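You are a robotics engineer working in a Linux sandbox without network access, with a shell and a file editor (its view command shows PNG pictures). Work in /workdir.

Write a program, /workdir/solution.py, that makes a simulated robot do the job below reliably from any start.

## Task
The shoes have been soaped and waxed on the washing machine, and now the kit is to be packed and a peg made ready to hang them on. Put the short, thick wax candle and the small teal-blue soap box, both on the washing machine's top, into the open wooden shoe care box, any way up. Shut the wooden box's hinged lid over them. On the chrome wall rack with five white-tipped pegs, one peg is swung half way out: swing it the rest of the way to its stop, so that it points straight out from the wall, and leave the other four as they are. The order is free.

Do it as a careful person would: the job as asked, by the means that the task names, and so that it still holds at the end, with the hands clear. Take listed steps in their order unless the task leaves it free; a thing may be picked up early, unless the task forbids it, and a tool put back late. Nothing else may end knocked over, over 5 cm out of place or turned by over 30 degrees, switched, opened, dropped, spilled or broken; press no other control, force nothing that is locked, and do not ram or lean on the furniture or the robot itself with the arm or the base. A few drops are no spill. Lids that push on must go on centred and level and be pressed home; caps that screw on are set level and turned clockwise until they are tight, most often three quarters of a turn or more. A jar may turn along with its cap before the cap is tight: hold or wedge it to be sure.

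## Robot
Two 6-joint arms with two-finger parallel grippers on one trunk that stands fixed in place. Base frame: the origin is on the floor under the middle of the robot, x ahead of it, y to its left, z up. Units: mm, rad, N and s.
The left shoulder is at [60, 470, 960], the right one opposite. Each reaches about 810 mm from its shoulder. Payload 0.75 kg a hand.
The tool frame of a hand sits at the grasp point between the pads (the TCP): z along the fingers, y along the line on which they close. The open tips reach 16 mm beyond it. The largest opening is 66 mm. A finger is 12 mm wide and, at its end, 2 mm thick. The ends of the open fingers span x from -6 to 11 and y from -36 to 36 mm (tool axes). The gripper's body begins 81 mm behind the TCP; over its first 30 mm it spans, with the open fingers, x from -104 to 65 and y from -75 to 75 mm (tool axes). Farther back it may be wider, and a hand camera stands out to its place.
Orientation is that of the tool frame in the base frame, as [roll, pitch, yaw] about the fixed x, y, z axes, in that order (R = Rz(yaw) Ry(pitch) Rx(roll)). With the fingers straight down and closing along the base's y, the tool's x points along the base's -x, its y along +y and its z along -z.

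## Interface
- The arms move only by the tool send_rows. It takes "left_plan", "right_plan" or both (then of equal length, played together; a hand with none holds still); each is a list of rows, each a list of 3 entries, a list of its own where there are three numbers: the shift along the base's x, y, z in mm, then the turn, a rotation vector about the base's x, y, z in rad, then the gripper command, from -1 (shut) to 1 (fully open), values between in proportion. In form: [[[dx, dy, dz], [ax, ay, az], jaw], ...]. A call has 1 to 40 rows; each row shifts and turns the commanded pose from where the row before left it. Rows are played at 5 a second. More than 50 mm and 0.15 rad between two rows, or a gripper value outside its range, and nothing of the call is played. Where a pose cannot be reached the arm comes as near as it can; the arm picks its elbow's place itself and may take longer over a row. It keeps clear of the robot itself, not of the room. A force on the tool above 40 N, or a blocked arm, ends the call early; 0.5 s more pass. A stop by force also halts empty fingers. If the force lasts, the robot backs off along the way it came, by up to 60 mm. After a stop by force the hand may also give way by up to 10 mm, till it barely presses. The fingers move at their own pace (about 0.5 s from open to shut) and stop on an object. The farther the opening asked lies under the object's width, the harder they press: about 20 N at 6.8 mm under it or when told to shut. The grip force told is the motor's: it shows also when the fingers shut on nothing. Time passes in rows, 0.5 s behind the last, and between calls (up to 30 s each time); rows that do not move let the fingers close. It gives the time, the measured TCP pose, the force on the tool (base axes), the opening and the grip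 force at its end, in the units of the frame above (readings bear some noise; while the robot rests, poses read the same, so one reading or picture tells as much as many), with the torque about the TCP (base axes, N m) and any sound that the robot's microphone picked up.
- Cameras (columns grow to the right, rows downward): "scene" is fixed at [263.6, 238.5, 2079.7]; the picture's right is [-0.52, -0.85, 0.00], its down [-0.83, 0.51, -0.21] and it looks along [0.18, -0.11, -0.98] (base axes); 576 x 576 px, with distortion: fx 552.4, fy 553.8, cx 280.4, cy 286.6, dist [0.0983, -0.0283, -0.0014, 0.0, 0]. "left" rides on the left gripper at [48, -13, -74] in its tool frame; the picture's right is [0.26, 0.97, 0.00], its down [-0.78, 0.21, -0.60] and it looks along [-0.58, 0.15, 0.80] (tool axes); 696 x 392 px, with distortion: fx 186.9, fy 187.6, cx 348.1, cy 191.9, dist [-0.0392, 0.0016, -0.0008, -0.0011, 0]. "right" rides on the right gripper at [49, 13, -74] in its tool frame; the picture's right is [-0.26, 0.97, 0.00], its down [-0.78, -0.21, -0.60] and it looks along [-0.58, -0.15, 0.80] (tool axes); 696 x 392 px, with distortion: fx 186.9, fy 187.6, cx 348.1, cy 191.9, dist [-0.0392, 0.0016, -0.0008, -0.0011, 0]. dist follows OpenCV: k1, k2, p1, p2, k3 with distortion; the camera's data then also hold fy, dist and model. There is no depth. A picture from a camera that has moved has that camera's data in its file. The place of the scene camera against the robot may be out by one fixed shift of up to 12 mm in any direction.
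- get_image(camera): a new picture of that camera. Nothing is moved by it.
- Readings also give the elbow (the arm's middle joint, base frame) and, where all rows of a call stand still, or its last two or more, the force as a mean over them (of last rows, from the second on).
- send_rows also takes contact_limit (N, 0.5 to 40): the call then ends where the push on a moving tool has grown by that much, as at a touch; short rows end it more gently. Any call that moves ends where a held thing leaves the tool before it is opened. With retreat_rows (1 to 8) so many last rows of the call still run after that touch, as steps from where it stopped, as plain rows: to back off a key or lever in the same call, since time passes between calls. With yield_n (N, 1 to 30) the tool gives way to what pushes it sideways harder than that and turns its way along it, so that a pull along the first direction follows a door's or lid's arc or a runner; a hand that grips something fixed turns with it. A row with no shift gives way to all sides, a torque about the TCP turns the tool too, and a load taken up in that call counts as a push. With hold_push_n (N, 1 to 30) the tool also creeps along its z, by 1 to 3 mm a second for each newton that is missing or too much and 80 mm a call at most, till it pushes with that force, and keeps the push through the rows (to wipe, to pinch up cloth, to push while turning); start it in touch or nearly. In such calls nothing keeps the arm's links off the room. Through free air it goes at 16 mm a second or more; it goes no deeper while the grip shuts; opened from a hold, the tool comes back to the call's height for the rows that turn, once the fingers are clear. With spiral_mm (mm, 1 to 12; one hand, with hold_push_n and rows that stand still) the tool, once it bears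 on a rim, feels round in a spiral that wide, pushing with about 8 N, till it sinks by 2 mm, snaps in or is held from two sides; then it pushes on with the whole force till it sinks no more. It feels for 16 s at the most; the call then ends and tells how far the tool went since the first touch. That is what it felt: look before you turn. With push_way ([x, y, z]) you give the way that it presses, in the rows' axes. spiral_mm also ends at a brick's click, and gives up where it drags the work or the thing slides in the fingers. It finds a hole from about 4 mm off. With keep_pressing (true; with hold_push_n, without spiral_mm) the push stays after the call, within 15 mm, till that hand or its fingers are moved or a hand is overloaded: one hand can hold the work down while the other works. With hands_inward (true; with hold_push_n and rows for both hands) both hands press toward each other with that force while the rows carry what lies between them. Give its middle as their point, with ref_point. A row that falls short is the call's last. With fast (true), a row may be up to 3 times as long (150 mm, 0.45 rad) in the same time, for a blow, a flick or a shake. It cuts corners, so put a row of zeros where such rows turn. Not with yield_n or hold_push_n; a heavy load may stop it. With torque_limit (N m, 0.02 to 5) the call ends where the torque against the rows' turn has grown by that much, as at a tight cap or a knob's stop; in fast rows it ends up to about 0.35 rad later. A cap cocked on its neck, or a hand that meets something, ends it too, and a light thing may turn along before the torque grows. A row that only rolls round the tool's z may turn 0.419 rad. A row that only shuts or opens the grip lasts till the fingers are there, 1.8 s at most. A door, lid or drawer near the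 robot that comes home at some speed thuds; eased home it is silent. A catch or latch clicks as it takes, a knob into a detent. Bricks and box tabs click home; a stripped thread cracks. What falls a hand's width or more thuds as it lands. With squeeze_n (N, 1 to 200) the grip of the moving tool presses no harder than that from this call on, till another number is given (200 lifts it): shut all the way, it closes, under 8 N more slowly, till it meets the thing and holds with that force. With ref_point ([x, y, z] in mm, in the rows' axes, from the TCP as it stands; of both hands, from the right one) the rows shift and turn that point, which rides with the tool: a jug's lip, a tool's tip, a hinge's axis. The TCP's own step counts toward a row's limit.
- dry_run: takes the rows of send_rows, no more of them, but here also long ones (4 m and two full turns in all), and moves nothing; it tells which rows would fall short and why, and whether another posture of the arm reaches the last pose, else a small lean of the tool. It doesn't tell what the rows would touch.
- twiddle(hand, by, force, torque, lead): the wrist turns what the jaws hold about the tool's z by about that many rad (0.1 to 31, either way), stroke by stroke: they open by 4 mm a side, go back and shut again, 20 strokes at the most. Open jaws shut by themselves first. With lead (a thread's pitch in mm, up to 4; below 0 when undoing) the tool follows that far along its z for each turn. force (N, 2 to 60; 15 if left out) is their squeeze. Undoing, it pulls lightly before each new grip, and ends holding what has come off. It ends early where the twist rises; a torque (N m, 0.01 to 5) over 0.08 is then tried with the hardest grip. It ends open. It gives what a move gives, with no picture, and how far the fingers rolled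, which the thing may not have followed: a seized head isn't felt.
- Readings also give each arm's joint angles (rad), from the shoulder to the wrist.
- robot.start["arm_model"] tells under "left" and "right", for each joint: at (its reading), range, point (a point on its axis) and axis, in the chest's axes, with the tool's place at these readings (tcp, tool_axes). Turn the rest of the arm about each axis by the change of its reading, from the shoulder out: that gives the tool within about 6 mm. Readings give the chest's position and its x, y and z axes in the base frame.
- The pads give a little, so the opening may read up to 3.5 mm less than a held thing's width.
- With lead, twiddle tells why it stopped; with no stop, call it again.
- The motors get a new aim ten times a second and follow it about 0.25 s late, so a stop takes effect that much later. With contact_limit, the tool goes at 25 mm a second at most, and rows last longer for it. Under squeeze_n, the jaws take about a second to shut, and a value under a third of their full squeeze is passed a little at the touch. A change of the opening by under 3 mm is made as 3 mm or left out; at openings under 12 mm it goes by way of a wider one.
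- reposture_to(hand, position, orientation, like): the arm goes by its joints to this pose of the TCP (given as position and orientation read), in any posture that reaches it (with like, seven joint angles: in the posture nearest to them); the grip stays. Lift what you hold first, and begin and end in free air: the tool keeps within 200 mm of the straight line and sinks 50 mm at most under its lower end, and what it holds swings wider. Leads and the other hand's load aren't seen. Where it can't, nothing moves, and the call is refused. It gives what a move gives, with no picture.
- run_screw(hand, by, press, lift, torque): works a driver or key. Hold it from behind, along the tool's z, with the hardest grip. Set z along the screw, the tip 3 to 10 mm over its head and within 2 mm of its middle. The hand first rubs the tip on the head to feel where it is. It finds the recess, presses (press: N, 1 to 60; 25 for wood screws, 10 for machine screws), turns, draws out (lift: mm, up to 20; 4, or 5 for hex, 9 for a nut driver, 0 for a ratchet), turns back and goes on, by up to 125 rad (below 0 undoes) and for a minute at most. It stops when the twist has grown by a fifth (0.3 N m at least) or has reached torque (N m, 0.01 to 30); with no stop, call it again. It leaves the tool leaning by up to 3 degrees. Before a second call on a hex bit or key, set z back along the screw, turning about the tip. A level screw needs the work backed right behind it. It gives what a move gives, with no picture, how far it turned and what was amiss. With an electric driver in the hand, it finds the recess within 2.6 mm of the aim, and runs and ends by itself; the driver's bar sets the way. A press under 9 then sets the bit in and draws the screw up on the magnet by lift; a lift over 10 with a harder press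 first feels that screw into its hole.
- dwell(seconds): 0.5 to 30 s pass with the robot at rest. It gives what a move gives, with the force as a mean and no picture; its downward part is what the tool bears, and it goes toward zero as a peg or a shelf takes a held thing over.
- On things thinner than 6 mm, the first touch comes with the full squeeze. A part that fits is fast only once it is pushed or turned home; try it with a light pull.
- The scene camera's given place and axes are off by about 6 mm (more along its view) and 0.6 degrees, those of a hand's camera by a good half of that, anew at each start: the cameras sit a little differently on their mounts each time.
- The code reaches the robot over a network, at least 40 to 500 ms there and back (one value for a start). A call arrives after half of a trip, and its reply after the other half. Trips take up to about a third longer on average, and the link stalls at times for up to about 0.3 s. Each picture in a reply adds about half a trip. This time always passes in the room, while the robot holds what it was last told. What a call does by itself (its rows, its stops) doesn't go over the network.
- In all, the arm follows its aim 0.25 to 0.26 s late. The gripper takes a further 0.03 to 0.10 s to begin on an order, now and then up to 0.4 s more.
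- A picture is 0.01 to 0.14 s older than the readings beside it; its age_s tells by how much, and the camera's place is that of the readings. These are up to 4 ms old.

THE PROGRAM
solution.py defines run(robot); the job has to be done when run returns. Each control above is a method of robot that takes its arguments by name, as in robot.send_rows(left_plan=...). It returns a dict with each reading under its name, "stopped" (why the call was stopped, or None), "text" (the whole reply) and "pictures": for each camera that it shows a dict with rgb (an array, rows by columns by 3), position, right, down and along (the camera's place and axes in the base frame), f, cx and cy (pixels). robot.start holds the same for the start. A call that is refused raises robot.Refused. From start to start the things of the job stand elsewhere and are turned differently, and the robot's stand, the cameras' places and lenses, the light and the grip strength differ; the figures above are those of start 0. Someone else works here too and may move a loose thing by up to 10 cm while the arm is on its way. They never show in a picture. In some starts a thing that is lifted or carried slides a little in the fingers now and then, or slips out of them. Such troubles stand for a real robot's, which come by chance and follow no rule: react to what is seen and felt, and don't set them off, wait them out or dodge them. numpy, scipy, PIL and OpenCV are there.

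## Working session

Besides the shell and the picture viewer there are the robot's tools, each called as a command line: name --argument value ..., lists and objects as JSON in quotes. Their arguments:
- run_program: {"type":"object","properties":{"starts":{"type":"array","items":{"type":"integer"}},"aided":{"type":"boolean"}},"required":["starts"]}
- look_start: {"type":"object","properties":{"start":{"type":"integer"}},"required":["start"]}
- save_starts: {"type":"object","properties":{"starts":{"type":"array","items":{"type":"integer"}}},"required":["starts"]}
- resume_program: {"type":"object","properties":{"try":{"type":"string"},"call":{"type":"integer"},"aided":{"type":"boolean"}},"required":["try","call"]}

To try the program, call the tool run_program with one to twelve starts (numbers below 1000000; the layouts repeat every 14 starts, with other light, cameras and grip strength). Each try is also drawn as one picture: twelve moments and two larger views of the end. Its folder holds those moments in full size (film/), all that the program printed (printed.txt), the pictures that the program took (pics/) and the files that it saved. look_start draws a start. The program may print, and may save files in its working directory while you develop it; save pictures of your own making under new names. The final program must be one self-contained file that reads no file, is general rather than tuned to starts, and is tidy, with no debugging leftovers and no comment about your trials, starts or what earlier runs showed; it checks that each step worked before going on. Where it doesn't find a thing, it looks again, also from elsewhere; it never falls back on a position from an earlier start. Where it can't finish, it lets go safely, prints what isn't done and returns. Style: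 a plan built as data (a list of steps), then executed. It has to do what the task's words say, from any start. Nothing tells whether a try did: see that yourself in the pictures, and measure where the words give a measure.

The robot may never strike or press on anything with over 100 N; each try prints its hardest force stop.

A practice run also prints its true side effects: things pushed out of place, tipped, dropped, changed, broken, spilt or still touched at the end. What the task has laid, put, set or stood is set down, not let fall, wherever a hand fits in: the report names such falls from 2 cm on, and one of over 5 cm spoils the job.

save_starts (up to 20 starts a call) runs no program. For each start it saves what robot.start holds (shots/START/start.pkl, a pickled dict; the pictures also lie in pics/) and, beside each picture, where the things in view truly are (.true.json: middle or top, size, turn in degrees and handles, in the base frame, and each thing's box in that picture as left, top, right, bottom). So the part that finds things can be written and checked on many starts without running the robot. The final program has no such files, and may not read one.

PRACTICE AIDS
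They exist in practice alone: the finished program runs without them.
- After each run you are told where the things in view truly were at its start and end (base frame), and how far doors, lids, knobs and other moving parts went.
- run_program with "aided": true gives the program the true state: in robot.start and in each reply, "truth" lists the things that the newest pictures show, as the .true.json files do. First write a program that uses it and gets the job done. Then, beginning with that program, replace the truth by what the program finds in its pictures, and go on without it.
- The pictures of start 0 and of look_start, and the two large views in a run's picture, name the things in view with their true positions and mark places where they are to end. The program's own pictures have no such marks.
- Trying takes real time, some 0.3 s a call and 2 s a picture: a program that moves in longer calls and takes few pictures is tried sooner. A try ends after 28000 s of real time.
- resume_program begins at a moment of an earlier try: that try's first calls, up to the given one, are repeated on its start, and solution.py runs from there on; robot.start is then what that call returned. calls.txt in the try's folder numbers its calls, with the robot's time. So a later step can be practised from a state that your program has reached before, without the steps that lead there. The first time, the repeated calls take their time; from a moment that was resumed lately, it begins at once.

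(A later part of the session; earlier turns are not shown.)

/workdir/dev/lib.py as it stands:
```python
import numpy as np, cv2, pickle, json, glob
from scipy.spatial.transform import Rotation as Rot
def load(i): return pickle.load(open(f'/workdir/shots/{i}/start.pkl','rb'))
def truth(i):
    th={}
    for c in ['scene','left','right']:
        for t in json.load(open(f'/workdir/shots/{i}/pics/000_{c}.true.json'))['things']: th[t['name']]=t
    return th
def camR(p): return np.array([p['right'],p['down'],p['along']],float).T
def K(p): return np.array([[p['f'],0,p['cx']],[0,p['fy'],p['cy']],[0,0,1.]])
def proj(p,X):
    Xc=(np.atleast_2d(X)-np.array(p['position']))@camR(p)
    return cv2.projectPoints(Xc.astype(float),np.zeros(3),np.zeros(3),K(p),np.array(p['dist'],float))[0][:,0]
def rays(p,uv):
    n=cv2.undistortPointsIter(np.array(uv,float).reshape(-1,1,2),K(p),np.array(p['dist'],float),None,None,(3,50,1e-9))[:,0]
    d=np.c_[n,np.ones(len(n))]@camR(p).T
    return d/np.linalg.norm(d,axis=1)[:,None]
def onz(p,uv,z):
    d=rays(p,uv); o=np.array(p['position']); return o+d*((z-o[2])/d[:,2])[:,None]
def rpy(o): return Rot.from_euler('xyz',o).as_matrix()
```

```bash
cd /workdir/runs/002_start5; ls . pics film; head -c 5000 printed.txt; echo; cat calls.txt | cut -c1-200 | head -40
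```

```text
.:
calls.txt
film
film.png
log.pkl
pics
printed.txt
solution.py

film:
00_0s.png
01_7s.png
02_15s.png
03_15s.png
04_22s.png
05_24s.png
06_32s.png
07_37s.png
08_44s.png
09_44s.png
10_47s.png
11_50s.png

pics:
000_left.json
000_left.png
000_right.json
000_right.png
000_scene.json
000_scene.png
002_left.json
002_left.png
009_left.json
009_left.png
011_left.json
011_left.png
014_left.json
014_left.png
016_left.json
016_left.png
019_left.json
019_left.png
021_left.json
021_left.png
022_scene.json
022_scene.png
024_left.json
024_left.png
027_left.json
027_left.png
029_left.json
029_left.png
032_left.json
032_left.png
036_right.json
036_right.png
038_right.json
038_right.png
039_scene.json
039_scene.png
041_right.json
041_right.png
042_left.json
042_left.png
left t 1.3 n 3 target [330, 400, 1200] err [-1.5  1.6  0.3] [ 0.1 -0.1  0.1] F [-12.3, 3.4, -15.3] q [0.251, -0.168, 0.0, 1.274, -0.002, 2.035, 0.251] None []
t: 1.3
left_position: [328.5, 401.6, 1200.3]
left_orientation: [3.14, 0.002, -3.14]
left_force: [-12.3, 3.4, -15.3]
left_wrist_torque: [-0.16, -0.33, -0.08]
left_width: 65.9
left_finger_force: 0.1
left_joint angles: [0.251, -0.168, 0.0, 1.274, -0.002, 2.035, 0.251]
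left_elbow: [68.1, 468.1, 1266.0]
right_position: [300.7, -470.8, 1158.2]
right_orientation: [3.142, -0.009, 3.14]
right_force: [-1.1, -0.3, -1.7]
right_wrist_torque: [0.03, -0.31, -0.02]
right_width: 65.9
right_finger_force: 0.0
right_joint angles: [-0.002, -0.335, 0.0, 1.585, 0.0, 1.901, -0.002]
right_elbow: [18.0, -470.0, 1262.8]
left joints allow a turn about the tool's z of: [3.316, -2.793]
chest position: [0.0, -0.1, 960.2]
chest axes: [[1.0, 0.0, 0.0], [0.0, 1.0, 0.0], [0.0, 0.0, 1.0]]
{'stopped': None, 't': 1.3, 'left_position': [328.5, 401.6, 1200.3], 'left_orientation': [3.14, 0.002, -3.14], 'left_force': [-12.3, 3.4, -15.3], 'left_wrist_torque': [-0.16, -0.33, -0.08], 'left_width': 65.9, 'left_finger_force': 0.1, 'left_joint angles': [0.251, -0.168, 0.0, 1.274, -0.002, 2.035, 0.251], 'left_elbow': [68.1, 468.1, 1266.0], 'right_position': [300.7, -470.8, 1158.2], 'right_orientation': [3.142, -0.009, 3.14], 'right_force': [-1.1, -0.3, -1.7], 'right_wrist_torque': [0.03, -0.31, -0.02], 'right_width': 65.9, 'right_finger_force': 0.0, 'right_joint angles': [-0.002, -0.335, 0.0, 1.585, 0.0, 1.901, -0.002], 'right_elbow': [18.0, -470.0, 1262.8], "left joints allow a turn about the tool's z of": [3.316, -2.793], 'chest position': [0.0, -0.1, 960.2], 'chest axes': [[1.0, 0.0, 0.0], [0.0, 1.0, 0.0], [0.0, 0.0, 1.0]]}
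taken dict_keys(['stopped', 'text', 'taken', 'truth', 'pictures'])
left t 2.9 n 1 target [328.5, 401.6, 1200.3] err [ 0.4 -0.7  1.2] [ 0.  -0.  -0.1] F [-11.5, 4.6, -14.9] q [0.255, -0.164, 0.0, 1.265, -0.003, 2.039, 0.253] None []
left t 3.9 n 1 target [328.9, 400.9, 1201.5] err [ 0.1 -0.1  0.2] [0. 0. 0.] F [-10.7, 3.7, -12.6] q [0.255, -0.164, 0.0, 1.265, -0.003, 2.039, 0.253] None []
left t 5.0 n 1 target [330, 400, 1200] err [-1.   0.6  1.7] [ 0.1 -0.2  0.1] F [-4.2, 1.0, -0.8] q [0.255, -0.162, 0.0, 1.264, -0.003, 2.039, 0.255] None []
t: 6.8
left_position: [329.2, 400.5, 1201.6]
left_orientation: [3.14, 0.002, -3.142]
left_force: [-3.9, 2.0, -1.1]
left_mean force: [-3.53, 2.08, -0.23]
left_wrist_torque: [0.0, 0.27, -0.09]
left_width: 65.9
left_finger_force: 0.0
left_joint angles: [0.255, -0.162, 0.0, 1.264, -0.003, 2.039, 0.255]
left_elbow: [70.1, 467.1, 1266.1]
right_position: [300.6, -470.8, 1158.2]
right_orientation: [3.142, -0.009, 3.14]
right_force: [-0.9, 0.0, -1.0]
right_mean force: [-0.68, 0.15, -1.19]
right_wrist_torque: [-0.03, -0.23, 0.03]
right_width: 65.9
right_finger_force: 0.1
right_joint angles: [-0.002, -0.335, 0.0, 1.583, 0.0, 1.902, -0.002]
right_elbow: [18.0, -470.0, 1262.8]
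chest position: [0.0, -0.1, 960.2]
chest axes: [[1.0, 0.0, 0.0], [0.0, 1.0, 0.0], [0.0, 0.0, 1.0]]
left t 8.3 n 3 target [400, 380, 1150] err [-10.9   5.2   6.3] [ 0.1 -5.2 -0.1] F [-19.3, 4.6, -18.5] q [0.22, 0.166, 0.0, 1.054, 0.066, 2.175, 0.25] None []
left t 10.6 n 5 target [380, 380, 1020] err [-0.2  0.9 -4.2] [0.1 2.4 0.2] F [17.1, -3.0, 3.3] q [0.265, -0.052, 0.0, 1.782, 0.01, 1.454, 0.267] None []
left t 14.8 n 14 target [400, 380, 1120] err [-5.  -4.6  1. ] [-1.6  1.   0.3] F [-15.2, 3.7, -11.9] q [0.258, -0.012, 0.0, 1.381, 0.031, 1.782, -1.302] None []
left t 16.7 n 3 target [400, 330, 1100] err [0.7 0.7 1.9] [-0.5  0.3 -0.4] F [-15.0, 8.8, -11.8] q [0.506, 0.115, 0.0, 1.309, -0.227, 1.84, -1.121] None []
left t 21.7 n 27 target [400, 260, 1120] err [  3.   25.4 -16.9] [ 1.6 -6.8 64.4] F [-4.8, 2.4, -10.7] q [0.552, 0.096, 0.0, 1.311, -0.113, 1.707, -3.053] None []
left t 23.2 n 10 target [400, 230, 1050] err [ 2.7 54.9 54.3] [ 1.6 -6.7 64.1] F [-4.2, 3.2, -8.6] q [0.553, 0.096, 0.0, 1.307, -0.113, 1.71, -3.058] None []
left t 25.3 n 23 target [400, 300, 1220] err [   2.2  -16.4 -115. ] [ -4.8  -7.5 153.8] F [-3.4, 3.0, -6.8] q [0.555, 0.096, 0.0, 1.306, -0.112, 1.71, -3.06] None []
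left t 31.9 n 26 target [440, 260, 1220] err [  3.   -2.4 -10.1] [ 2.5  4.2 -0.5] F [0.4, 0.8, -7.4] q [0.496, -0.112, 0.0, 1.349, 0.024, 1.204, -0.038] None []
left t 34.2 n 5 target [480, 240, 1220] err [2.2 1.1 4.3] [-0.3 -0.1  0.3] F [15.7, -7.4, 9.6] q [0.483, -0.216, 0.0, 1.7, 0.077, 0.435, -0.079] None []
left t 37.0 n 6 target [350, 200, 1300] err [-1.6 -7.5  1. ] [ 0.3 -0.9  0.2] F [3.1, -0.6, -9.9] q [0.977, -0.386, 0.0, 1.59, -0.602, 0.838, 0.581] None []
left t 40.5 n 12 target [330, 120, 1220] err [ 4.5 20.  30.4] [ -5.2 -19.7  -6.4] F [0.8, -1.5, -3.5] q [0.976, 0.454, 0.0, 0.22, -0.26, 2.168, 0.682] None []
right t 44.4 n 15 target [330, -100, 1250] err [-1.1 -3.4 -8.6] [-0.5  0.8 -0.7] F [-11.2, -10.7, -12.3] q [0.674, 0.021, 0.0, 1.166, 0.649, 1.372, -0.813] None []
left t
1 1.3 s send_rows
2 1.7 s get_image
3 2.9 s send_rows
4 3.9 s send_rows
5 5.0 s send_rows
6 6.8 s dwell
7 8.3 s send_rows
8 8.6 s get_image
9 10.6 s send_rows
10 11.0 s get_image
11 14.8 s send_rows
12 15.1 s get_image
13 16.7 s send_rows
14 17.1 s get_image
15 21.7 s send_rows
16 22.0 s get_image
17 23.2 s send_rows
18 23.6 s get_image
19 24.1 s get_image
20 25.3 s send_rows
21 25.7 s get_image
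22 31.9 s send_rows
23 32.2 s get_image
24 34.2 s send_rows
25 34.6 s get_image
26 37.0 s send_rows
27 37.3 s get_image
28 40.5 s send_rows
29 44.4 s send_rows
30 44.7 s get_image
31 46.1 s send_rows
32 46.5 s get_image
33 47.0 s get_image
34 48.7 s send_rows
35 49.1 s get_image
36 49.6 s get_image
```

```bash
cd /workdir/dev; cat > mont.py <<'EOF'
import sys,cv2,numpy as np
def mont(files,out='/tmp/a.png',cols=2,scale=1.0,gamma=1.0):
    ims=[cv2.imread(f) if isinstance(f,str) else f for f in files]
    h=max(i.shape[0] for i in ims);w=max(i.shape[1] for i in ims)
    rows=(len(ims)+cols-1)//cols
    M=np.zeros((rows*h,cols*w,3),np.uint8)
    for k,(i,f) in enumerate(zip(ims,files)):
        i=i.copy()
        if isinstance(f,str): cv2.putText(i,f.split('/')[-1][:-4],(4,i.shape[0]-6),0,0.5,(0,255,255),1)
        M[(k//cols)*h:(k//cols)*h+i.shape[0],(k%cols)*w:(k%cols)*w+i.shape[1]]=i
    if gamma!=1: M=(255*(M/255.)**gamma).astype(np.uint8)
    if scale!=1: M=cv2.resize(M,None,fx=scale,fy=scale,interpolation=cv2.INTER_AREA if scale<1 else cv2.INTER_CUBIC)
    cv2.imwrite(out,M)
if __name__=='__main__':
    mont(sys.argv[3:],cols=int(sys.argv[1]),scale=float(sys.argv[2]),gamma=0.8)
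EOF
cd ../runs/002_start5/pics; python3 /workdir/dev/mont.py 2 1 009_left.png 011_left.png 014_left.png 016_left.png 027_left.png 029_left.png 036_right.png 041_right.png
```

```text
(no output)
```

View /tmp/a.png

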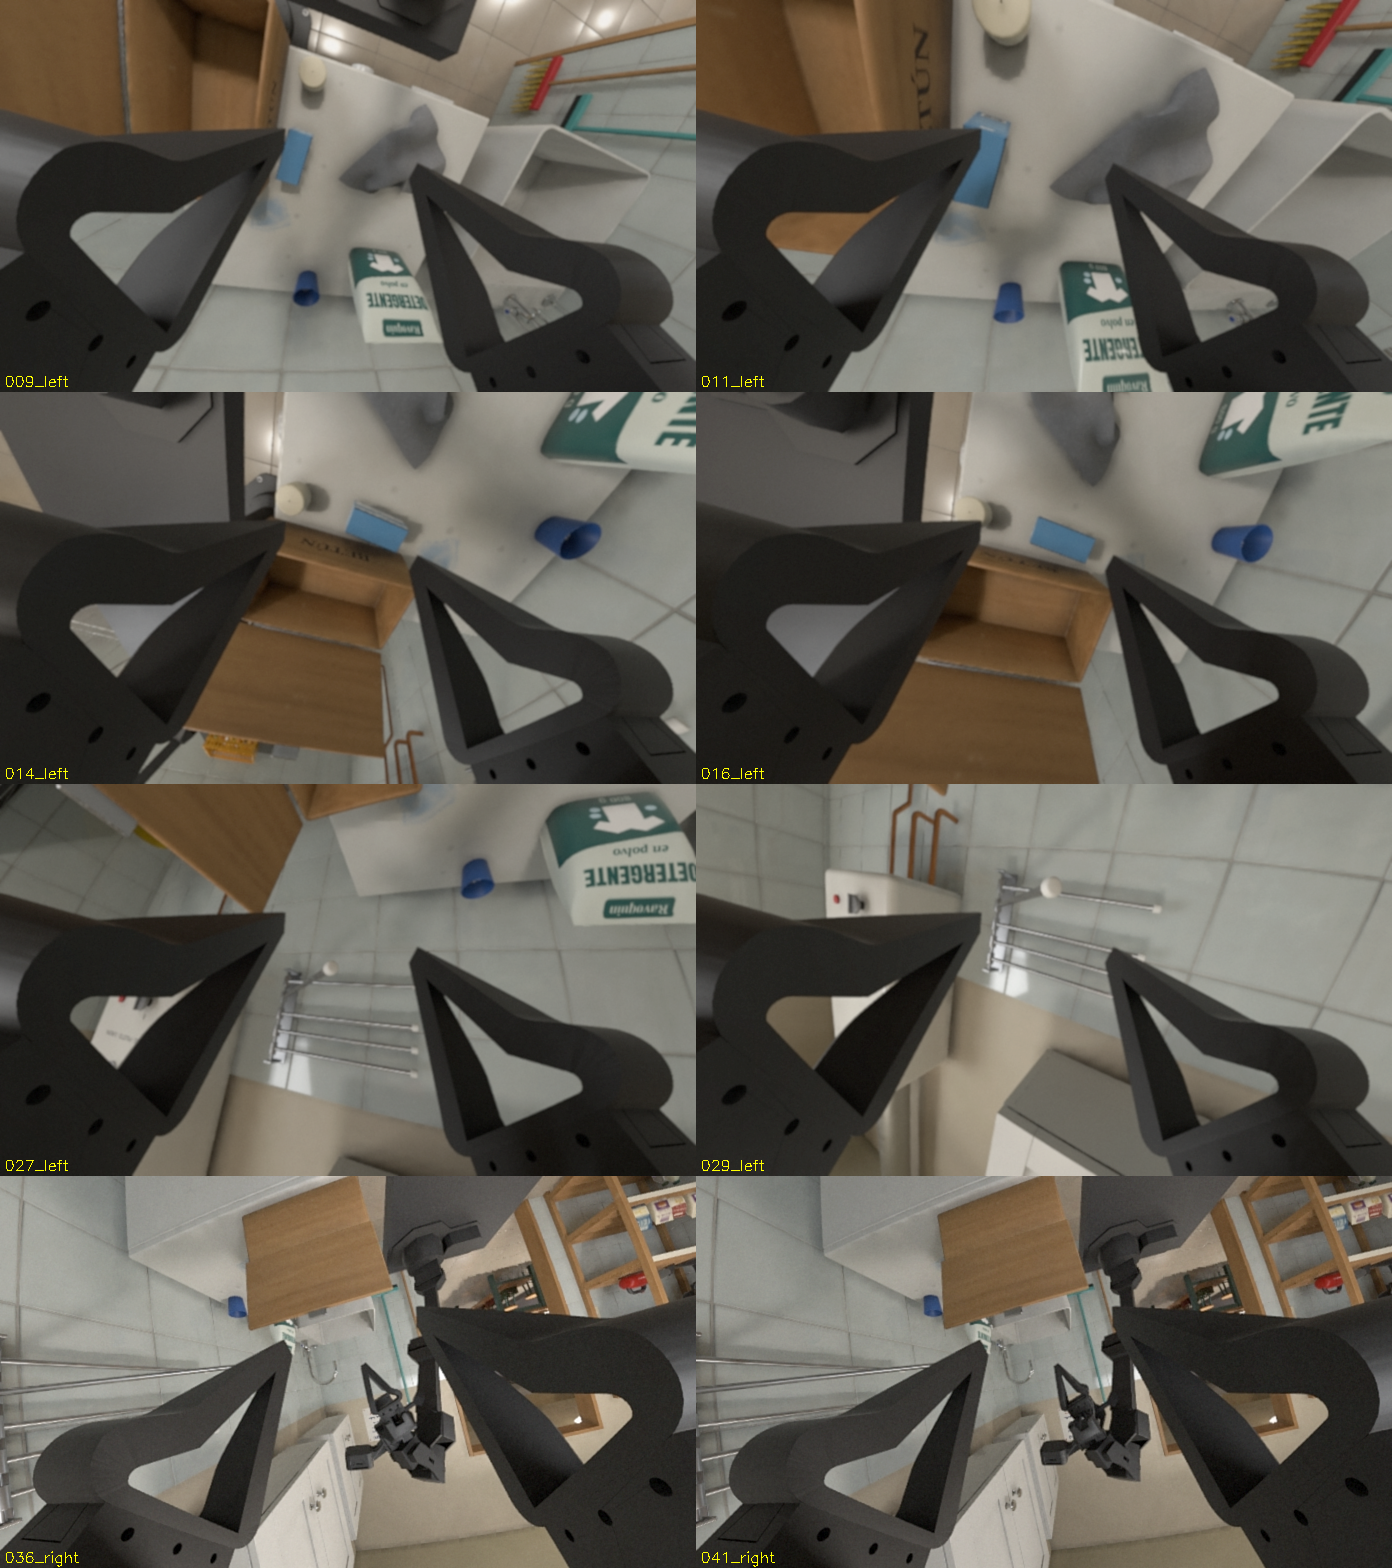

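```bash
cd /workdir/dev; cat >> lib.py <<'EOF'
def loadpic(path):
    p=json.load(open(path[:-4]+'.json')); p['rgb']=cv2.imread(path)[:,:,::-1].copy()
    for k in ['position','right','down','along','dist']: p[k]=np.array(p[k],float)
    return p
def Rz(a): return Rot.from_euler('z',a,degrees=True).as_matrix()
def cuboid_edges(c,s,R):
    E=[]
    for ax in range(3):
        o=[i for i in range(3) if i!=ax]
        for a in(-1,1):
            for b in(-1,1):
                p=np.zeros(3);p[o[0]]=a*s[o[0]]/2;p[o[1]]=b*s[o[1]]/2;q=p.copy();p[ax]=-s[ax]/2;q[ax]=s[ax]/2
                E.append((c+R@p,c+R@q))
    return E
def true_edges(th):
    E=[]
    b=th['shoe care box'];c=np.array(b['centre']);R=Rz(b['yaw'])
    E+=cuboid_edges(c,b['size'],R)
    E+=cuboid_edges(c+[0,0,4.5],[242,132,111],R)
    l=th['shoe care box lid'];Rl=R@Rot.from_euler('x',-l['now'],degrees=True).as_matrix()
    E+=cuboid_edges(np.array(l['centre']),[264,154,9],Rl)
    s=th['laundry soap box'];E+=cuboid_edges(np.array(s['centre']),s['size'],Rz(s['yaw']))
    k=th['pillar candle'];c=np.array(k['centre'])
    for z in(-25,25):
        P=[c+[22*np.cos(a),22*np.sin(a),z] for a in np.linspace(0,2*np.pi,13)];E+=list(zip(P[:-1],P[1:]))
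    a=th['second towel arm'];pv=np.array(a['pivot']);E.append((pv,pv+2*(np.array(a['centre'])-pv)))
    return E
def draw(p,E,sc=1,col=(0,255,0),im=None):
    if im is None: im=cv2.resize(p['rgb'][:,:,::-1],None,fx=sc,fy=sc,interpolation=cv2.INTER_CUBIC)
    for a,b in E:
        P=np.linspace(a,b,12); Xc=(P-p['position'])@camR(p)
        ok=(Xc[:,2]>10)&(np.hypot(Xc[:,0],Xc[:,1])<2.3*Xc[:,2])
        if ok.sum()<2: continue
        uv=(proj(p,P[ok])+0.5)*sc-0.5
        cv2.polylines(im,[(uv*16).astype(np.int32)],False,col,1,cv2.LINE_AA,4)
    return im
EOF
python3 -c "
from lib import *;from mont import mont
E=true_edges(truth(5))
mont([draw(loadpic(f'../runs/002_start5/pics/{n}.png'),E) for n in '009_left 011_left 014_left 016_left 029_left 036_right'.split()],gamma=0.8)
"
```

```text
(no output)
```

View /tmp/a.png

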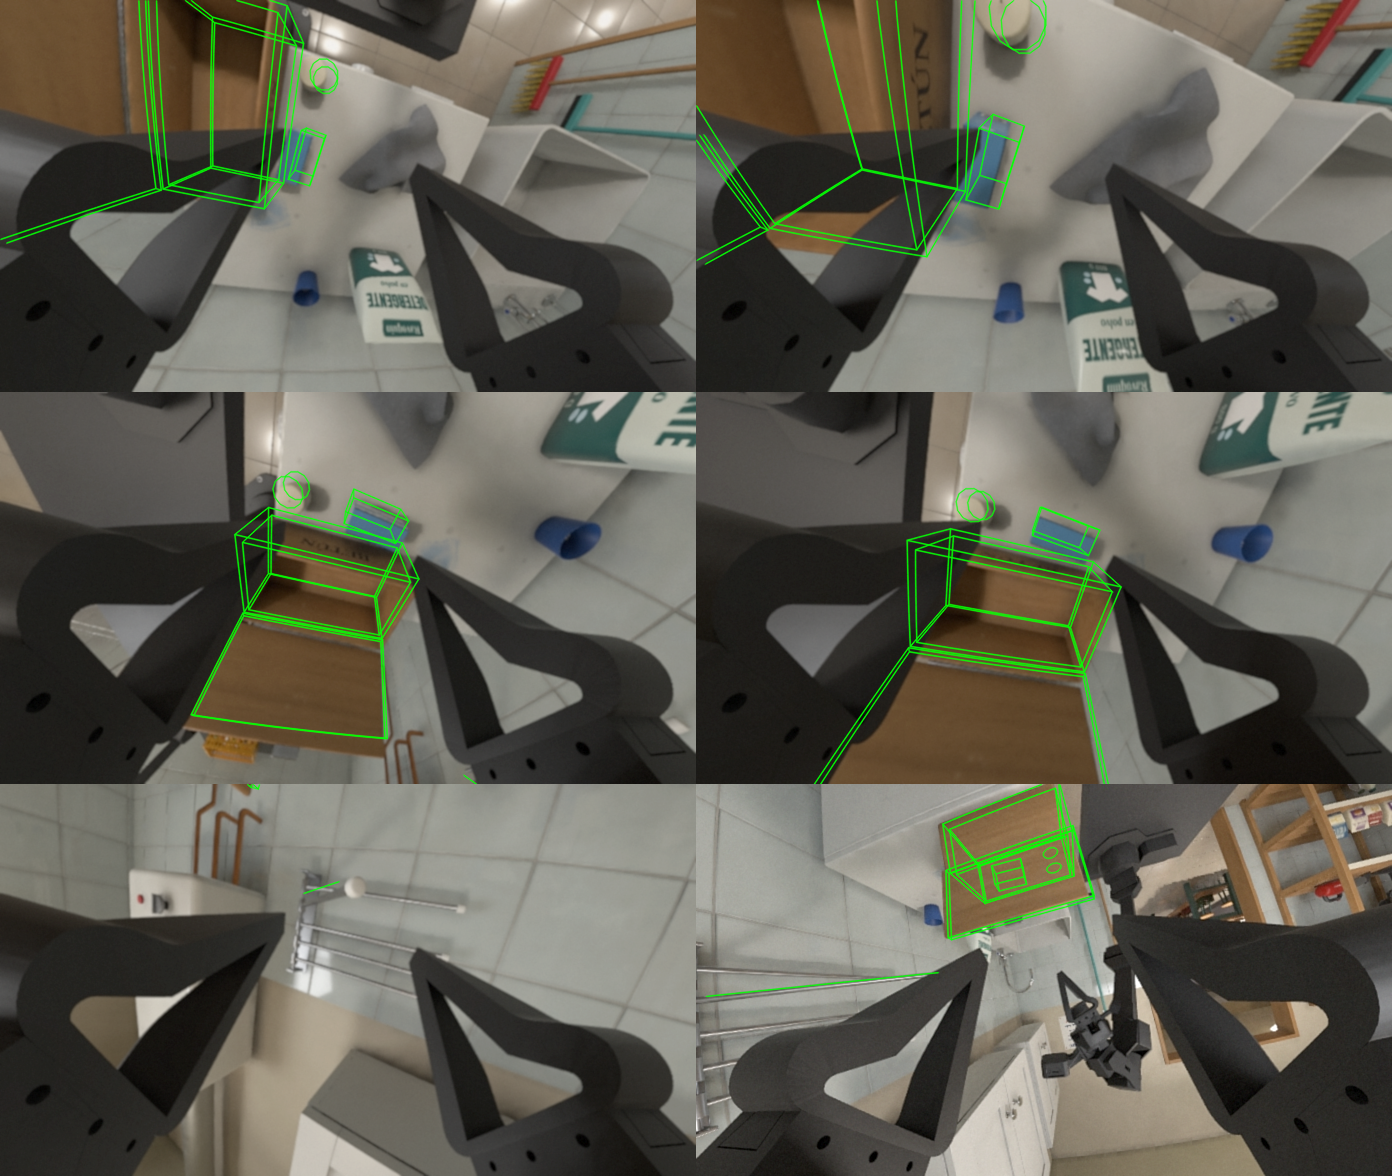

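```bash
cd /workdir/dev; cat > base0.py <<'EOF'
import numpy as np, pickle
from scipy.spatial.transform import Rotation as Rot
DOWN=np.diag([-1.,1,-1])
def Rz(a): return Rot.from_euler('z',a,degrees=True).as_matrix()
def Ry(a): return Rot.from_euler('y',a,degrees=True).as_matrix()
def Rx(a): return Rot.from_euler('x',a,degrees=True).as_matrix()
def rz(a): c,s=np.cos(a),np.sin(a); return np.array([[c,-s,0],[s,c,0],[0,0,1.]])
def ry(a): c,s=np.cos(a),np.sin(a); return np.array([[c,0,s],[0,1.,0],[-s,0,c]])
L1,L2,L3,DL=305.8,300.0,199.8,0.196
LIM=np.array([[-3.05,3.05],[-1.815,1.22],[0.25,3.1],[-3.05,3.05],[-1.83,2.199],[-3.05,3.05]])
def SH(h): return np.array([60,470. if h=='left' else -470.,960])
def SG(h): return -1 if h=='left' else 1
def fk(h,q):
    s=SG(h); A=rz(s*q[0]); e=SH(h)+L1*(A@ry(q[1]+DL))[:,2]; F=A@ry(q[1]+q[2]); w=e+L2*F[:,2]
    R=F@rz(s*q[3])@ry(q[4])@rz(s*q[5]); return w+L3*R[:,2],R
def ik(h,p,R,flip=False):
    s=SG(h); w=p-L3*R[:,2]-SH(h); d=np.linalg.norm(w)
    if d>L1+L2: return None
    psi=np.arctan2(w[1],w[0]); g=np.arctan2(np.hypot(w[0],w[1]),w[2])
    u=g-np.arccos((L1*L1+d*d-L2*L2)/(2*L1*d)); f=g+np.arccos((L2*L2+d*d-L1*L1)/(2*L2*d))
    M=(rz(psi)@ry(f)).T@R; k=-1 if flip else 1
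    q=np.array([s*psi,u-DL,f-u+DL,s*np.arctan2(k*M[1,2],k*M[0,2]),k*np.arccos(np.clip(M[2,2],-1,1)),s*np.arctan2(k*M[2,1],-k*M[2,0])])
    return q if np.all((q>LIM[:,0])&(q<LIM[:,1])) else None
class Dev:
    def __init__(s,robot): s.robot=robot; s.r=robot.start; s.log=[]
    def pose(s,h): return np.array(s.r[h+'_position']),Rot.from_euler('xyz',s.r[h+'_orientation']).as_matrix()
    def q(s,h): return np.delete(s.r[h+'_joint angles'],2)
    def play(s,h,poses,jaw,**kw):
        p0,R0=s.pose(h); rows=[]
        for p,R in poses:
            rows.append([(p-p0).tolist(),Rot.from_matrix(R@R0.T).as_rotvec().tolist(),jaw]); p0,R0=p,R
        s.r=r=s.robot.send_rows(**{h+'_plan':rows},**kw)
        p1,R1=s.pose(h)
        print(h,'t',r['t'],'n',len(rows),'tgt',p.round(0),'err',(p1-p).round(1),np.degrees(Rot.from_matrix(R1@R.T).as_rotvec()).round(1),'F',r[h+'_force'],'w',r[h+'_width'],r['stopped'] or '',[l for l in r['text'].split('\n') if not l.startswith(('left_','right_','chest','t:','left joints','right joints'))])
    def line(s,h,p,R,jaw=1,step=30,**kw):
        p=np.array(p,float); p0,R0=s.pose(h); w=Rot.from_matrix(R@R0.T).as_rotvec()
        n=int(max(1,np.ceil(np.linalg.norm(p-p0)/step),np.ceil(np.linalg.norm(w)/0.12)))
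        s.play(h,[(p0+(p-p0)*t,Rot.from_rotvec(w*t).as_matrix()@R0) for t in np.arange(1,n+1)/n],jaw,**kw)
    def joint(s,h,p,R,jaw=1,flip=False):
        q1=ik(h,np.array(p,float),R,flip)
        if q1 is None: print('no ik',p); return False
        q0=s.q(h)
        for n in range(1,41):
            P=[s.pose(h)]+[fk(h,q0+(q1-q0)*t) for t in np.arange(1,n+1)/n]
            if all(np.linalg.norm(a[0]-b[0])<40 and Rot.from_matrix(a[1]@b[1].T).magnitude()<0.14 for a,b in zip(P,P[1:])): break
        s.play(h,P[1:],jaw); return True
    def look(s,c):
        r=s.robot.get_image(camera=c); s.log.append((c,r,s.r)); pickle.dump(s.log,open('log.pkl','wb'))
        return {t['name']:t for t in (r.get('truth') or [])}
EOF
python3 -c "
from base0 import *
q=np.array([0.977, -0.386, 1.59, -0.602, 0.838, 0.581]);p,R=fk('left',q);print(p,ik('left',p,R))
q=np.array([0.674, 0.021, 1.166, 0.649, 1.372, -0.813]);print(fk('right',q)[0])
"
cat base0.py > ../solution.py; cat >> ../solution.py <<'EOF'
def run(robot):
    d=Dev(robot); th={t['name']:t for t in robot.start['truth']}
    b=th['shoe care box']; c=np.array(b['centre']); B=Rz(b['yaw']); piv=np.array(th['shoe care box lid']['pivot'])
    h='left'
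    for p,R in [([380,400,1130],DOWN),([400,360,1150],Rz(-90)@Ry(10)@DOWN),([380,330,1170],Rz(-45)@DOWN),([400,300,1160],Rz(-90)@DOWN),([390,260,1150],Rz(90)@Ry(0)@DOWN),([390,240,1040],Rz(90)@DOWN),([390,280,1180],Rz(30)@DOWN),([360,260,1200],Rz(-30)@Ry(-25)@DOWN)]:
        if d.joint(h,p,R): d.look(h)
    R=Rz(-50)@Ry(-40)@DOWN@Rz(-45)
    def lidpt(a,r,off): 
        u=np.array([0,-np.cos(np.radians(a)),np.sin(np.radians(a))]); n=np.array([0,np.sin(np.radians(a)),np.cos(np.radians(a))])
        return piv+B@(u*r+n*off+[60,0,0])
    d.joint(h,lidpt(100,215,-10),R,jaw=-1); d.look(h)
    d.line(h,lidpt(100,200,40),R,jaw=-1)
    d.line(h,lidpt(100,145,40),R,jaw=-1); d.look(h)
    for a in (100,92,86,80,74,68,60):
        d.line(h,lidpt(a,145,15),R,jaw=-1,step=6)
        print(a,d.look('scene')['shoe care box lid']['now'])
    d.line(h,lidpt(70,200,60),R,jaw=-1)
    print(d.look('scene')['shoe care box lid']['now']); d.look(h)
    d.joint(h,[400,330,1150],Rz(-70)@DOWN); d.look(h)
    d.joint(h,[400,330,1030],Rz(-90)@DOWN); d.look(h)
EOF
```

```text
[ 348.44886342  193.02378908 1301.55504545] [ 0.977 -0.386  1.59  -0.602  0.838  0.581]
[ 329.14671203 -103.5004039  1241.04504869]
```

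run_program --starts '[9]' --aided true

```text
start 9: the program ran to its end; ended at 39 s after 42 calls; force stops 0; side effects: none; picture: runs/003_start9/film.png
truly, at the start (base frame, mm): pillar candle middle [319.0, 322.0, 875.0], turned 22.0 degrees; shoe care box middle [420.0, 186.0, 910.0], turned -180.0 degrees; laundry soap box middle [430.0, 362.0, 880.0], turned -155.0 degrees; shoe care box lid middle [420.0, 91.0, 1046.0], turned to 100.0 degrees (shut 0.0, open 100.0); second towel arm middle [704.0, 56.0, 1165.0], turned to 45.0 degrees (shut 0.0, open 95.0); floor rag middle [420.0, 549.0, 862.0], its own corners [[423.0, 576.0, 853.0], [490.0, 458.0, 853.0], [287.0, 563.0, 855.0], [466.0, 669.0, 856.0]], 55% lying open; spark button middle [640.0, -440.0, 1230.0], slid to -0.0 (shut 0.0, open 3.0); water heater knob middle [630.0, -310.0, 1230.0], turned to 0.0 degrees (shut 0.0, open 130.0); washing machine program dial middle [256.0, 435.0, 776.0], turned to 0.0 degrees (shut 0.0, open 315.0); washing machine soap drawer middle [347.0, 616.0, 770.0], slid to 0.0 (shut 0.0, open 200.0)
truly, at the end (base frame, mm): pillar candle middle [319.0, 322.0, 875.0], turned 22.0 degrees; shoe care box middle [420.0, 186.0, 910.0], turned 180.0 degrees; laundry soap box middle [430.0, 362.0, 880.0], turned -155.0 degrees; shoe care box lid middle [420.0, 148.0, 1037.0], turned to 56.9 degrees (shut 0.0, open 100.0); second towel arm middle [704.0, 56.0, 1165.0], turned to 45.0 degrees (shut 0.0, open 95.0); floor rag middle [420.0, 549.0, 862.0], its own corners [[423.0, 576.0, 853.0], [490.0, 458.0, 853.0], [287.0, 563.0, 855.0], [466.0, 669.0, 856.0]], 55% lying open; washing machine program dial middle [256.0, 435.0, 776.0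], turned to 0.0 degrees (shut 0.0, open 315.0); spark button middle [640.0, -440.0, 1230.0], slid to -0.0 (shut 0.0, open 3.0); water heater knob middle [630.0, -310.0, 1230.0], turned to 0.0 degrees (shut 0.0, open 130.0); washing powder bag middle [700.0, 546.0, 955.0], turned -90.0 degrees; washing machine soap drawer middle [347.0, 616.0, 770.0], slid to 0.0 (shut 0.0, open 200.0); washing powder cup middle [790.0, 386.0, 880.0], turned -90.0 degrees
truly, parts that move: shoe care box lid turns from 0 (shut) to 100 (open) degrees: 100 at the start, 56.9 to 100 on the way, 56.9 at the end; second towel arm turns from 0 (shut) to 95 (open) degrees: 45 at the start, 45 to 45 on the way, 45 at the end; spark button slides from 0 (shut) to 3 (open) mm: -0 at the start, -0 to -0 on the way, -0 at the end; water heater knob turns from 0 (shut) to 130 (open) degrees: 0 at the start, 0 to 0 on the way, 0 at the end; washing machine program dial turns from 0 (shut) to 315 (open) degrees: 0 at the start, 0 to 0 on the way, 0 at the end; washing machine soap drawer slides from 0 (shut) to 200 (open) mm: 0 at the start, 0 to 0 on the way, 0 at the end; lowest towel arm turns from 0 (shut) to 95 (open) degrees: 0 at the start, 0 to 0 on the way, 0 at the end
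left t 1.2 n 3 tgt [ 380.  400. 1130.] err [-3.1  4.3 -0.7] [0.2 0.4 0.1] F [-12.8, 2.4, -7.5] w 66.0  []
left t 4.2 n 12 tgt [ 400.  360. 1150.] err [ 2.  -3.3 -0.4] [-1.3  0.9  0.4] F [-15.4, 6.7, -12.3] w 66.0  []
left t 6.1 n 6 tgt [ 380.  330. 1170.] err [  6.6  -2.5 -12.3] [ 1.8  2.1 -0.7] F [2.4, 0.4, -7.2] w 66.0  []
left t 8.0 n 6 tgt [ 400.  300. 1160.] err [-7.6  4.2 11.8] [-2.  -0.2  0.9] F [-13.8, 8.3, -12.6] w 66.0  []
left t 13.2 n 23 tgt [ 390.  260. 1150.] err [1.2 0.7 1. ] [ 1.2  1.3 -0.9] F [-13.8, 9.0, -9.5] w 66.0  []
left t 14.5 n 3 tgt [ 390.  240. 1040.] err [ 2.6 -3.  -9.8] [1.  1.4 0.3] F [16.1, -11.9, 4.5] w 66.0  []
left t 16.7 n 8 tgt [ 390.  280. 1180.] err [-3.2  0.1 10.2] [-2.2  0.8  0.4] F [-16.7, 8.0, -17.4] w 66.0  []
left t 19.2 n 9 tgt [ 360.  260. 1200.] err [ 6.8 -2.7 -7.9] [ 0.8  2.1 -0. ] F [13.8, -8.4, 12.9] w 66.0  []
left t 20.9 n 5 tgt [ 360.   82. 1183.] err [-6.1  6.4  3.2] [ 0.9 -1.3  0.5] F [-7.9, 11.6, -9.2] w 0.0  []
left t 21.9 n 2 tgt [ 360.   35. 1160.] err [-0.8  0.5 -1.5] [-0.1 -0.3  0.2] F [-8.6, 15.9, -8.9] w 0.0  []
left t 22.9 n 2 tgt [ 360.   44. 1106.] err [ 2.3 -6.9  2.7] [-0.8 -0.4 -0.3] F [9.5, -16.1, 13.6] w 0.0  []
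left t 24.7 n 6 tgt [ 360.   69. 1110.] err [2.4 0.1 1. ] [-0.2 -0.6  0.4] F [11.8, -13.3, 11.4] w 0.0  []
100 86.7
left t 26.2 n 4 tgt [ 360.   89. 1114.] err [ -1.6  -2.7 -12.6] [ 1.4  1.5 -0. ] F [10.0, -15.5, 4.9] w 0.0  []
92 78.7
left t 27.6 n 4 tgt [ 360.  104. 1116.] err [0.6 1.5 1.5] [ 0.   0.3 -0. ] F [9.5, -13.9, 5.5] w 0.0  []
86 77.4
left t 28.9 n 3 tgt [ 360.  119. 1115.] err [-0.2  1.2  1.8] [-0.3 -0.1 -0.1] F [10.4, -13.2, 7.6] w 0.0  []
80 74.2
left t 30.2 n 3 tgt [ 360.  135. 1114.] err [-0.6  0.1  0.2] [ 0.   0.1 -0. ] F [9.8, -13.0, 6.6] w 0.0  []
74 69.0
left t 31.4 n 3 tgt [ 360.  149. 1110.] err [0.4 0.2 0.5] [ 0.   0.2 -0.1] F [10.4, -12.4, 6.3] w 0.0  []
68 64.1
left t 32.9 n 4 tgt [ 360.  169. 1103.] err [-0.3  0.8  0.8] [-0.1 -0.1 -0.1] F [10.3, -11.2, 6.4] w 0.0  []
60 57.0
left t 34.2 n 3 tgt [ 360.  121. 1178.] err [-2.2  4.6  7. ] [-1.  -1.2  0.1] F [-8.6, 10.9, -11.2] w 0.0  []
56.9
left t 37.1 n 11 tgt [ 400.  330. 1150.] err [-1.3 -3.   3.1] [-0.6  0.6  0.2] F [-15.1, 5.8, -12.8] w 65.6  []
left t 38.6 n 4 tgt [ 400.  330. 1030.] err [ 3.3  0.4 -8.2] [ 0.5  1.8 -0.2] F [15.5, -7.3, 3.7] w 65.6  []
```

```bash
cd /workdir/runs/003_start9/pics; ls *_left.png | tr '\n' ' '; python3 /workdir/dev/mont.py 2 1 $(ls *_left.png | sed -n '3p;5p;6p;7p;9p;10p;13p;14p')
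```

```text
000_left.png 002_left.png 004_left.png 007_left.png 009_left.png 012_left.png 014_left.png 016_left.png 019_left.png 021_left.png 024_left.png 042_left.png 044_left.png 046_left.png 
```

View /tmp/a.png

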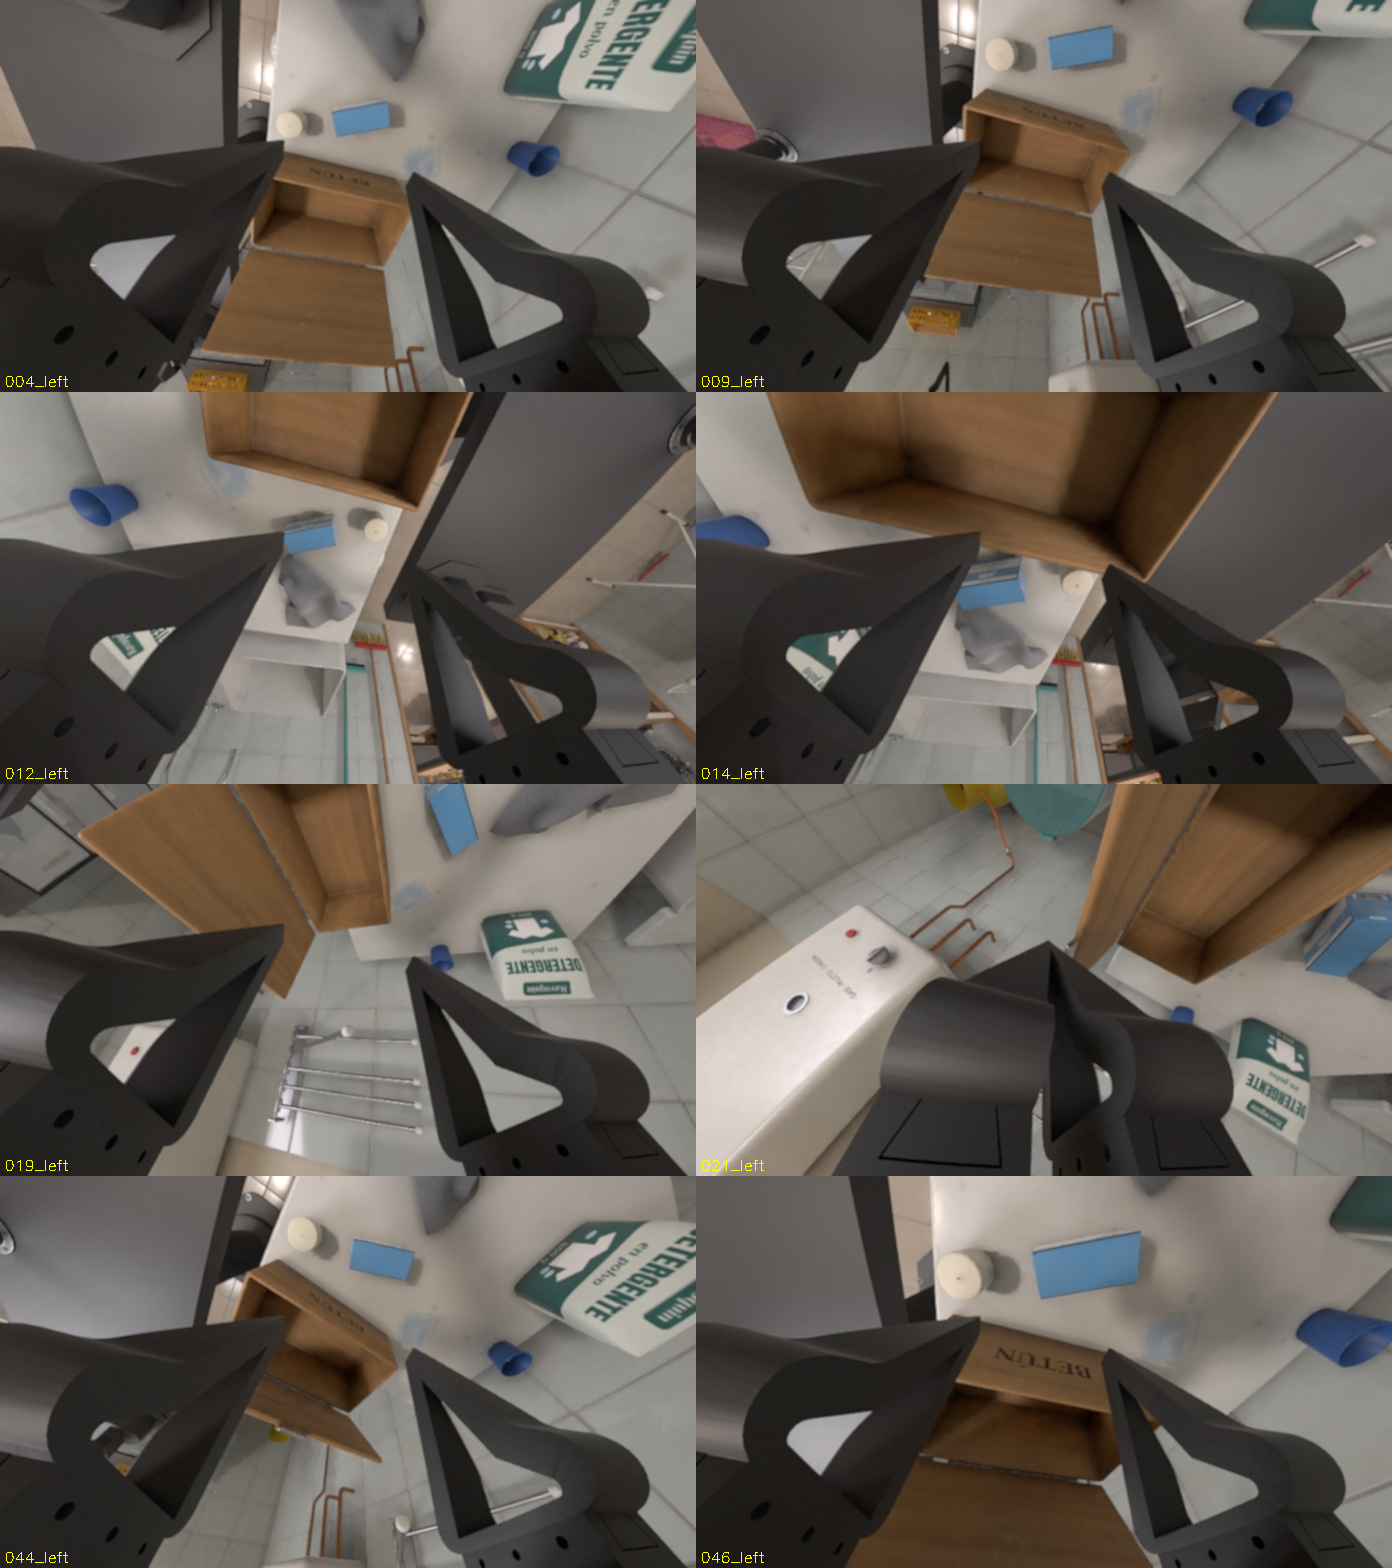

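```bash
cd /workdir/dev; python3 - <<'EOF'
s=open('base0.py').read()
s=s[:s.index('class Dev')]+'''class Dev:
    def __init__(s,robot):
        s.robot=robot; s.r=robot.start; s.log=[]; s.moves=[]; s.cmd={h:s.pose(h) for h in('left','right')}; s.quiet=False
    def pose(s,h): return np.array(s.r[h+'_position']),Rot.from_euler('xyz',s.r[h+'_orientation']).as_matrix()
    def q(s,h): return np.delete(s.r[h+'_joint angles'],2)
    def play(s,h,poses,jaw,**kw):
        p0,R0=s.cmd[h]; rows=[]
        for p,R in poses:
            rows.append([(p-p0).tolist(),Rot.from_matrix(R@R0.T).as_rotvec().tolist(),jaw]); p0,R0=p,R
        s.r=r=s.robot.send_rows(**{h+'_plan':rows},**kw)
        p1,R1=s.pose(h); s.cmd[h]=(p,R)
        s.moves.append((h,poses,{k:v for k,v in r.items() if k not in('pictures','truth')}))
        extra=[l for l in r['text'].split('\\n') if not l.startswith(('left_','right_','chest','t:','left joints','right joints'))]
        if not s.quiet or extra: print(h,'t',r['t'],'n',len(rows),'tgt',p.round(0),'err',(p1-p).round(1),np.degrees(Rot.from_matrix(R1@R.T).as_rotvec()).round(1),'F',r[h+'_force'],'w',r[h+'_width'],extra)
    def line(s,h,p,R,jaw=1,step=30,**kw):
        p=np.array(p,float); p0,R0=s.cmd[h]; w=Rot.from_matrix(R@R0.T).as_rotvec()
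        n=int(max(1,np.ceil(np.linalg.norm(p-p0)/step),np.ceil(np.linalg.norm(w)/0.12)))
        s.play(h,[(p0+(p-p0)*t,Rot.from_rotvec(w*t).as_matrix()@R0) for t in np.arange(1,n+1)/n],jaw,**kw)
    def joint(s,h,p,R,jaw=1,flip=False):
        q1=ik(h,np.array(p,float),R,flip)
        if q1 is None: print('no ik',p); return False
        q0=ik(h,*s.cmd[h],s.q(h)[4]<0)
        for n in range(1,41):
            P=[s.cmd[h]]+[fk(h,q0+(q1-q0)*t) for t in np.arange(1,n+1)/n]
            if all(np.linalg.norm(a[0]-b[0])<40 and Rot.from_matrix(a[1]@b[1].T).magnitude()<0.14 for a,b in zip(P,P[1:])): break
        s.play(h,P[1:],jaw); return True
    def look(s,c):
        r=s.robot.get_image(camera=c); s.log.append((c,r,s.r))
        return {t['name']:t for t in (r.get('truth') or [])}
    def save(s): pickle.dump((s.log,s.moves),open('log.pkl','wb'))
'''
open('base0.py','w').write(s)
EOF
cat base0.py > ../solution.py; cat >> ../solution.py <<'EOF'
def run(robot):
    d=Dev(robot); th={t['name']:t for t in robot.start['truth']}
    b=th['shoe care box']; c=np.array(b['centre']); B=Rz(b['yaw']); piv=np.array(th['shoe care box lid']['pivot'])
    h='left'; rng=np.random.default_rng(1); d.quiet=True
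    d.look('scene'); d.look('left')
    for k in range(14):
        while True:
            p=np.array([rng.uniform(330,480),rng.uniform(335,420),rng.uniform(1040,1170)])
            R=Rz(rng.uniform(-100,-20))@Ry(rng.uniform(-30,15))@Rx(rng.uniform(-15,15))@DOWN
            if ik(h,p,R) is not None: break
        d.joint(h,p,R); d.look(h)
        for j in range(2): 
            p=p+rng.normal(size=3)*6
            if ik(h,p,R) is not None: d.line(h,p,R)
    d.joint(h,[390,290,1160],Rz(20)@DOWN); d.look(h)
    d.joint(h,[390,260,1150],Rz(90)@DOWN); d.look(h)
    d.joint(h,[390,240,1040],Rz(90)@DOWN); d.look(h)
    d.joint(h,[390,280,1180],Rz(30)@DOWN)
    d.joint(h,[360,260,1200],Rz(-30)@Ry(-25)@DOWN); d.look(h)
    d.quiet=False
    R=Rz(-50)@Ry(-40)@DOWN@Rz(-45)
    def lidpt(a,r,off): 
        u=np.array([0,-np.cos(np.radians(a)),np.sin(np.radians(a))]); n=np.array([0,np.sin(np.radians(a)),np.cos(np.radians(a))])
        return piv+B@(u*r+n*off+[60,0,0])
    d.joint(h,lidpt(100,215,-10),R,jaw=-1); d.look(h)
    d.line(h,lidpt(100,200,50),R,jaw=-1)
    d.line(h,lidpt(100,155,50),R,jaw=-1); d.look(h)
    for a in (100,80,60,45,35,25,15,8,3,0):
        R=Rz(-50)@Ry(-40*max(a,0)/100)@DOWN@Rz(-45)
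        d.line(h,lidpt(a,148,30),R,jaw=-1,step=8)
        print(a,d.look('scene')['shoe care box lid']['now'])
    d.line(h,lidpt(0,148,120),R,jaw=-1)
    print(d.look('scene')['shoe care box lid']['now']); d.look(h)
    d.joint(h,[400,380,1100],Rz(-90)@DOWN); d.look(h)
    d.joint(h,[400,380,1020],Rz(-90)@Ry(-20)@DOWN); d.look(h)
    d.save()
EOF
```

```text
(no output)
```

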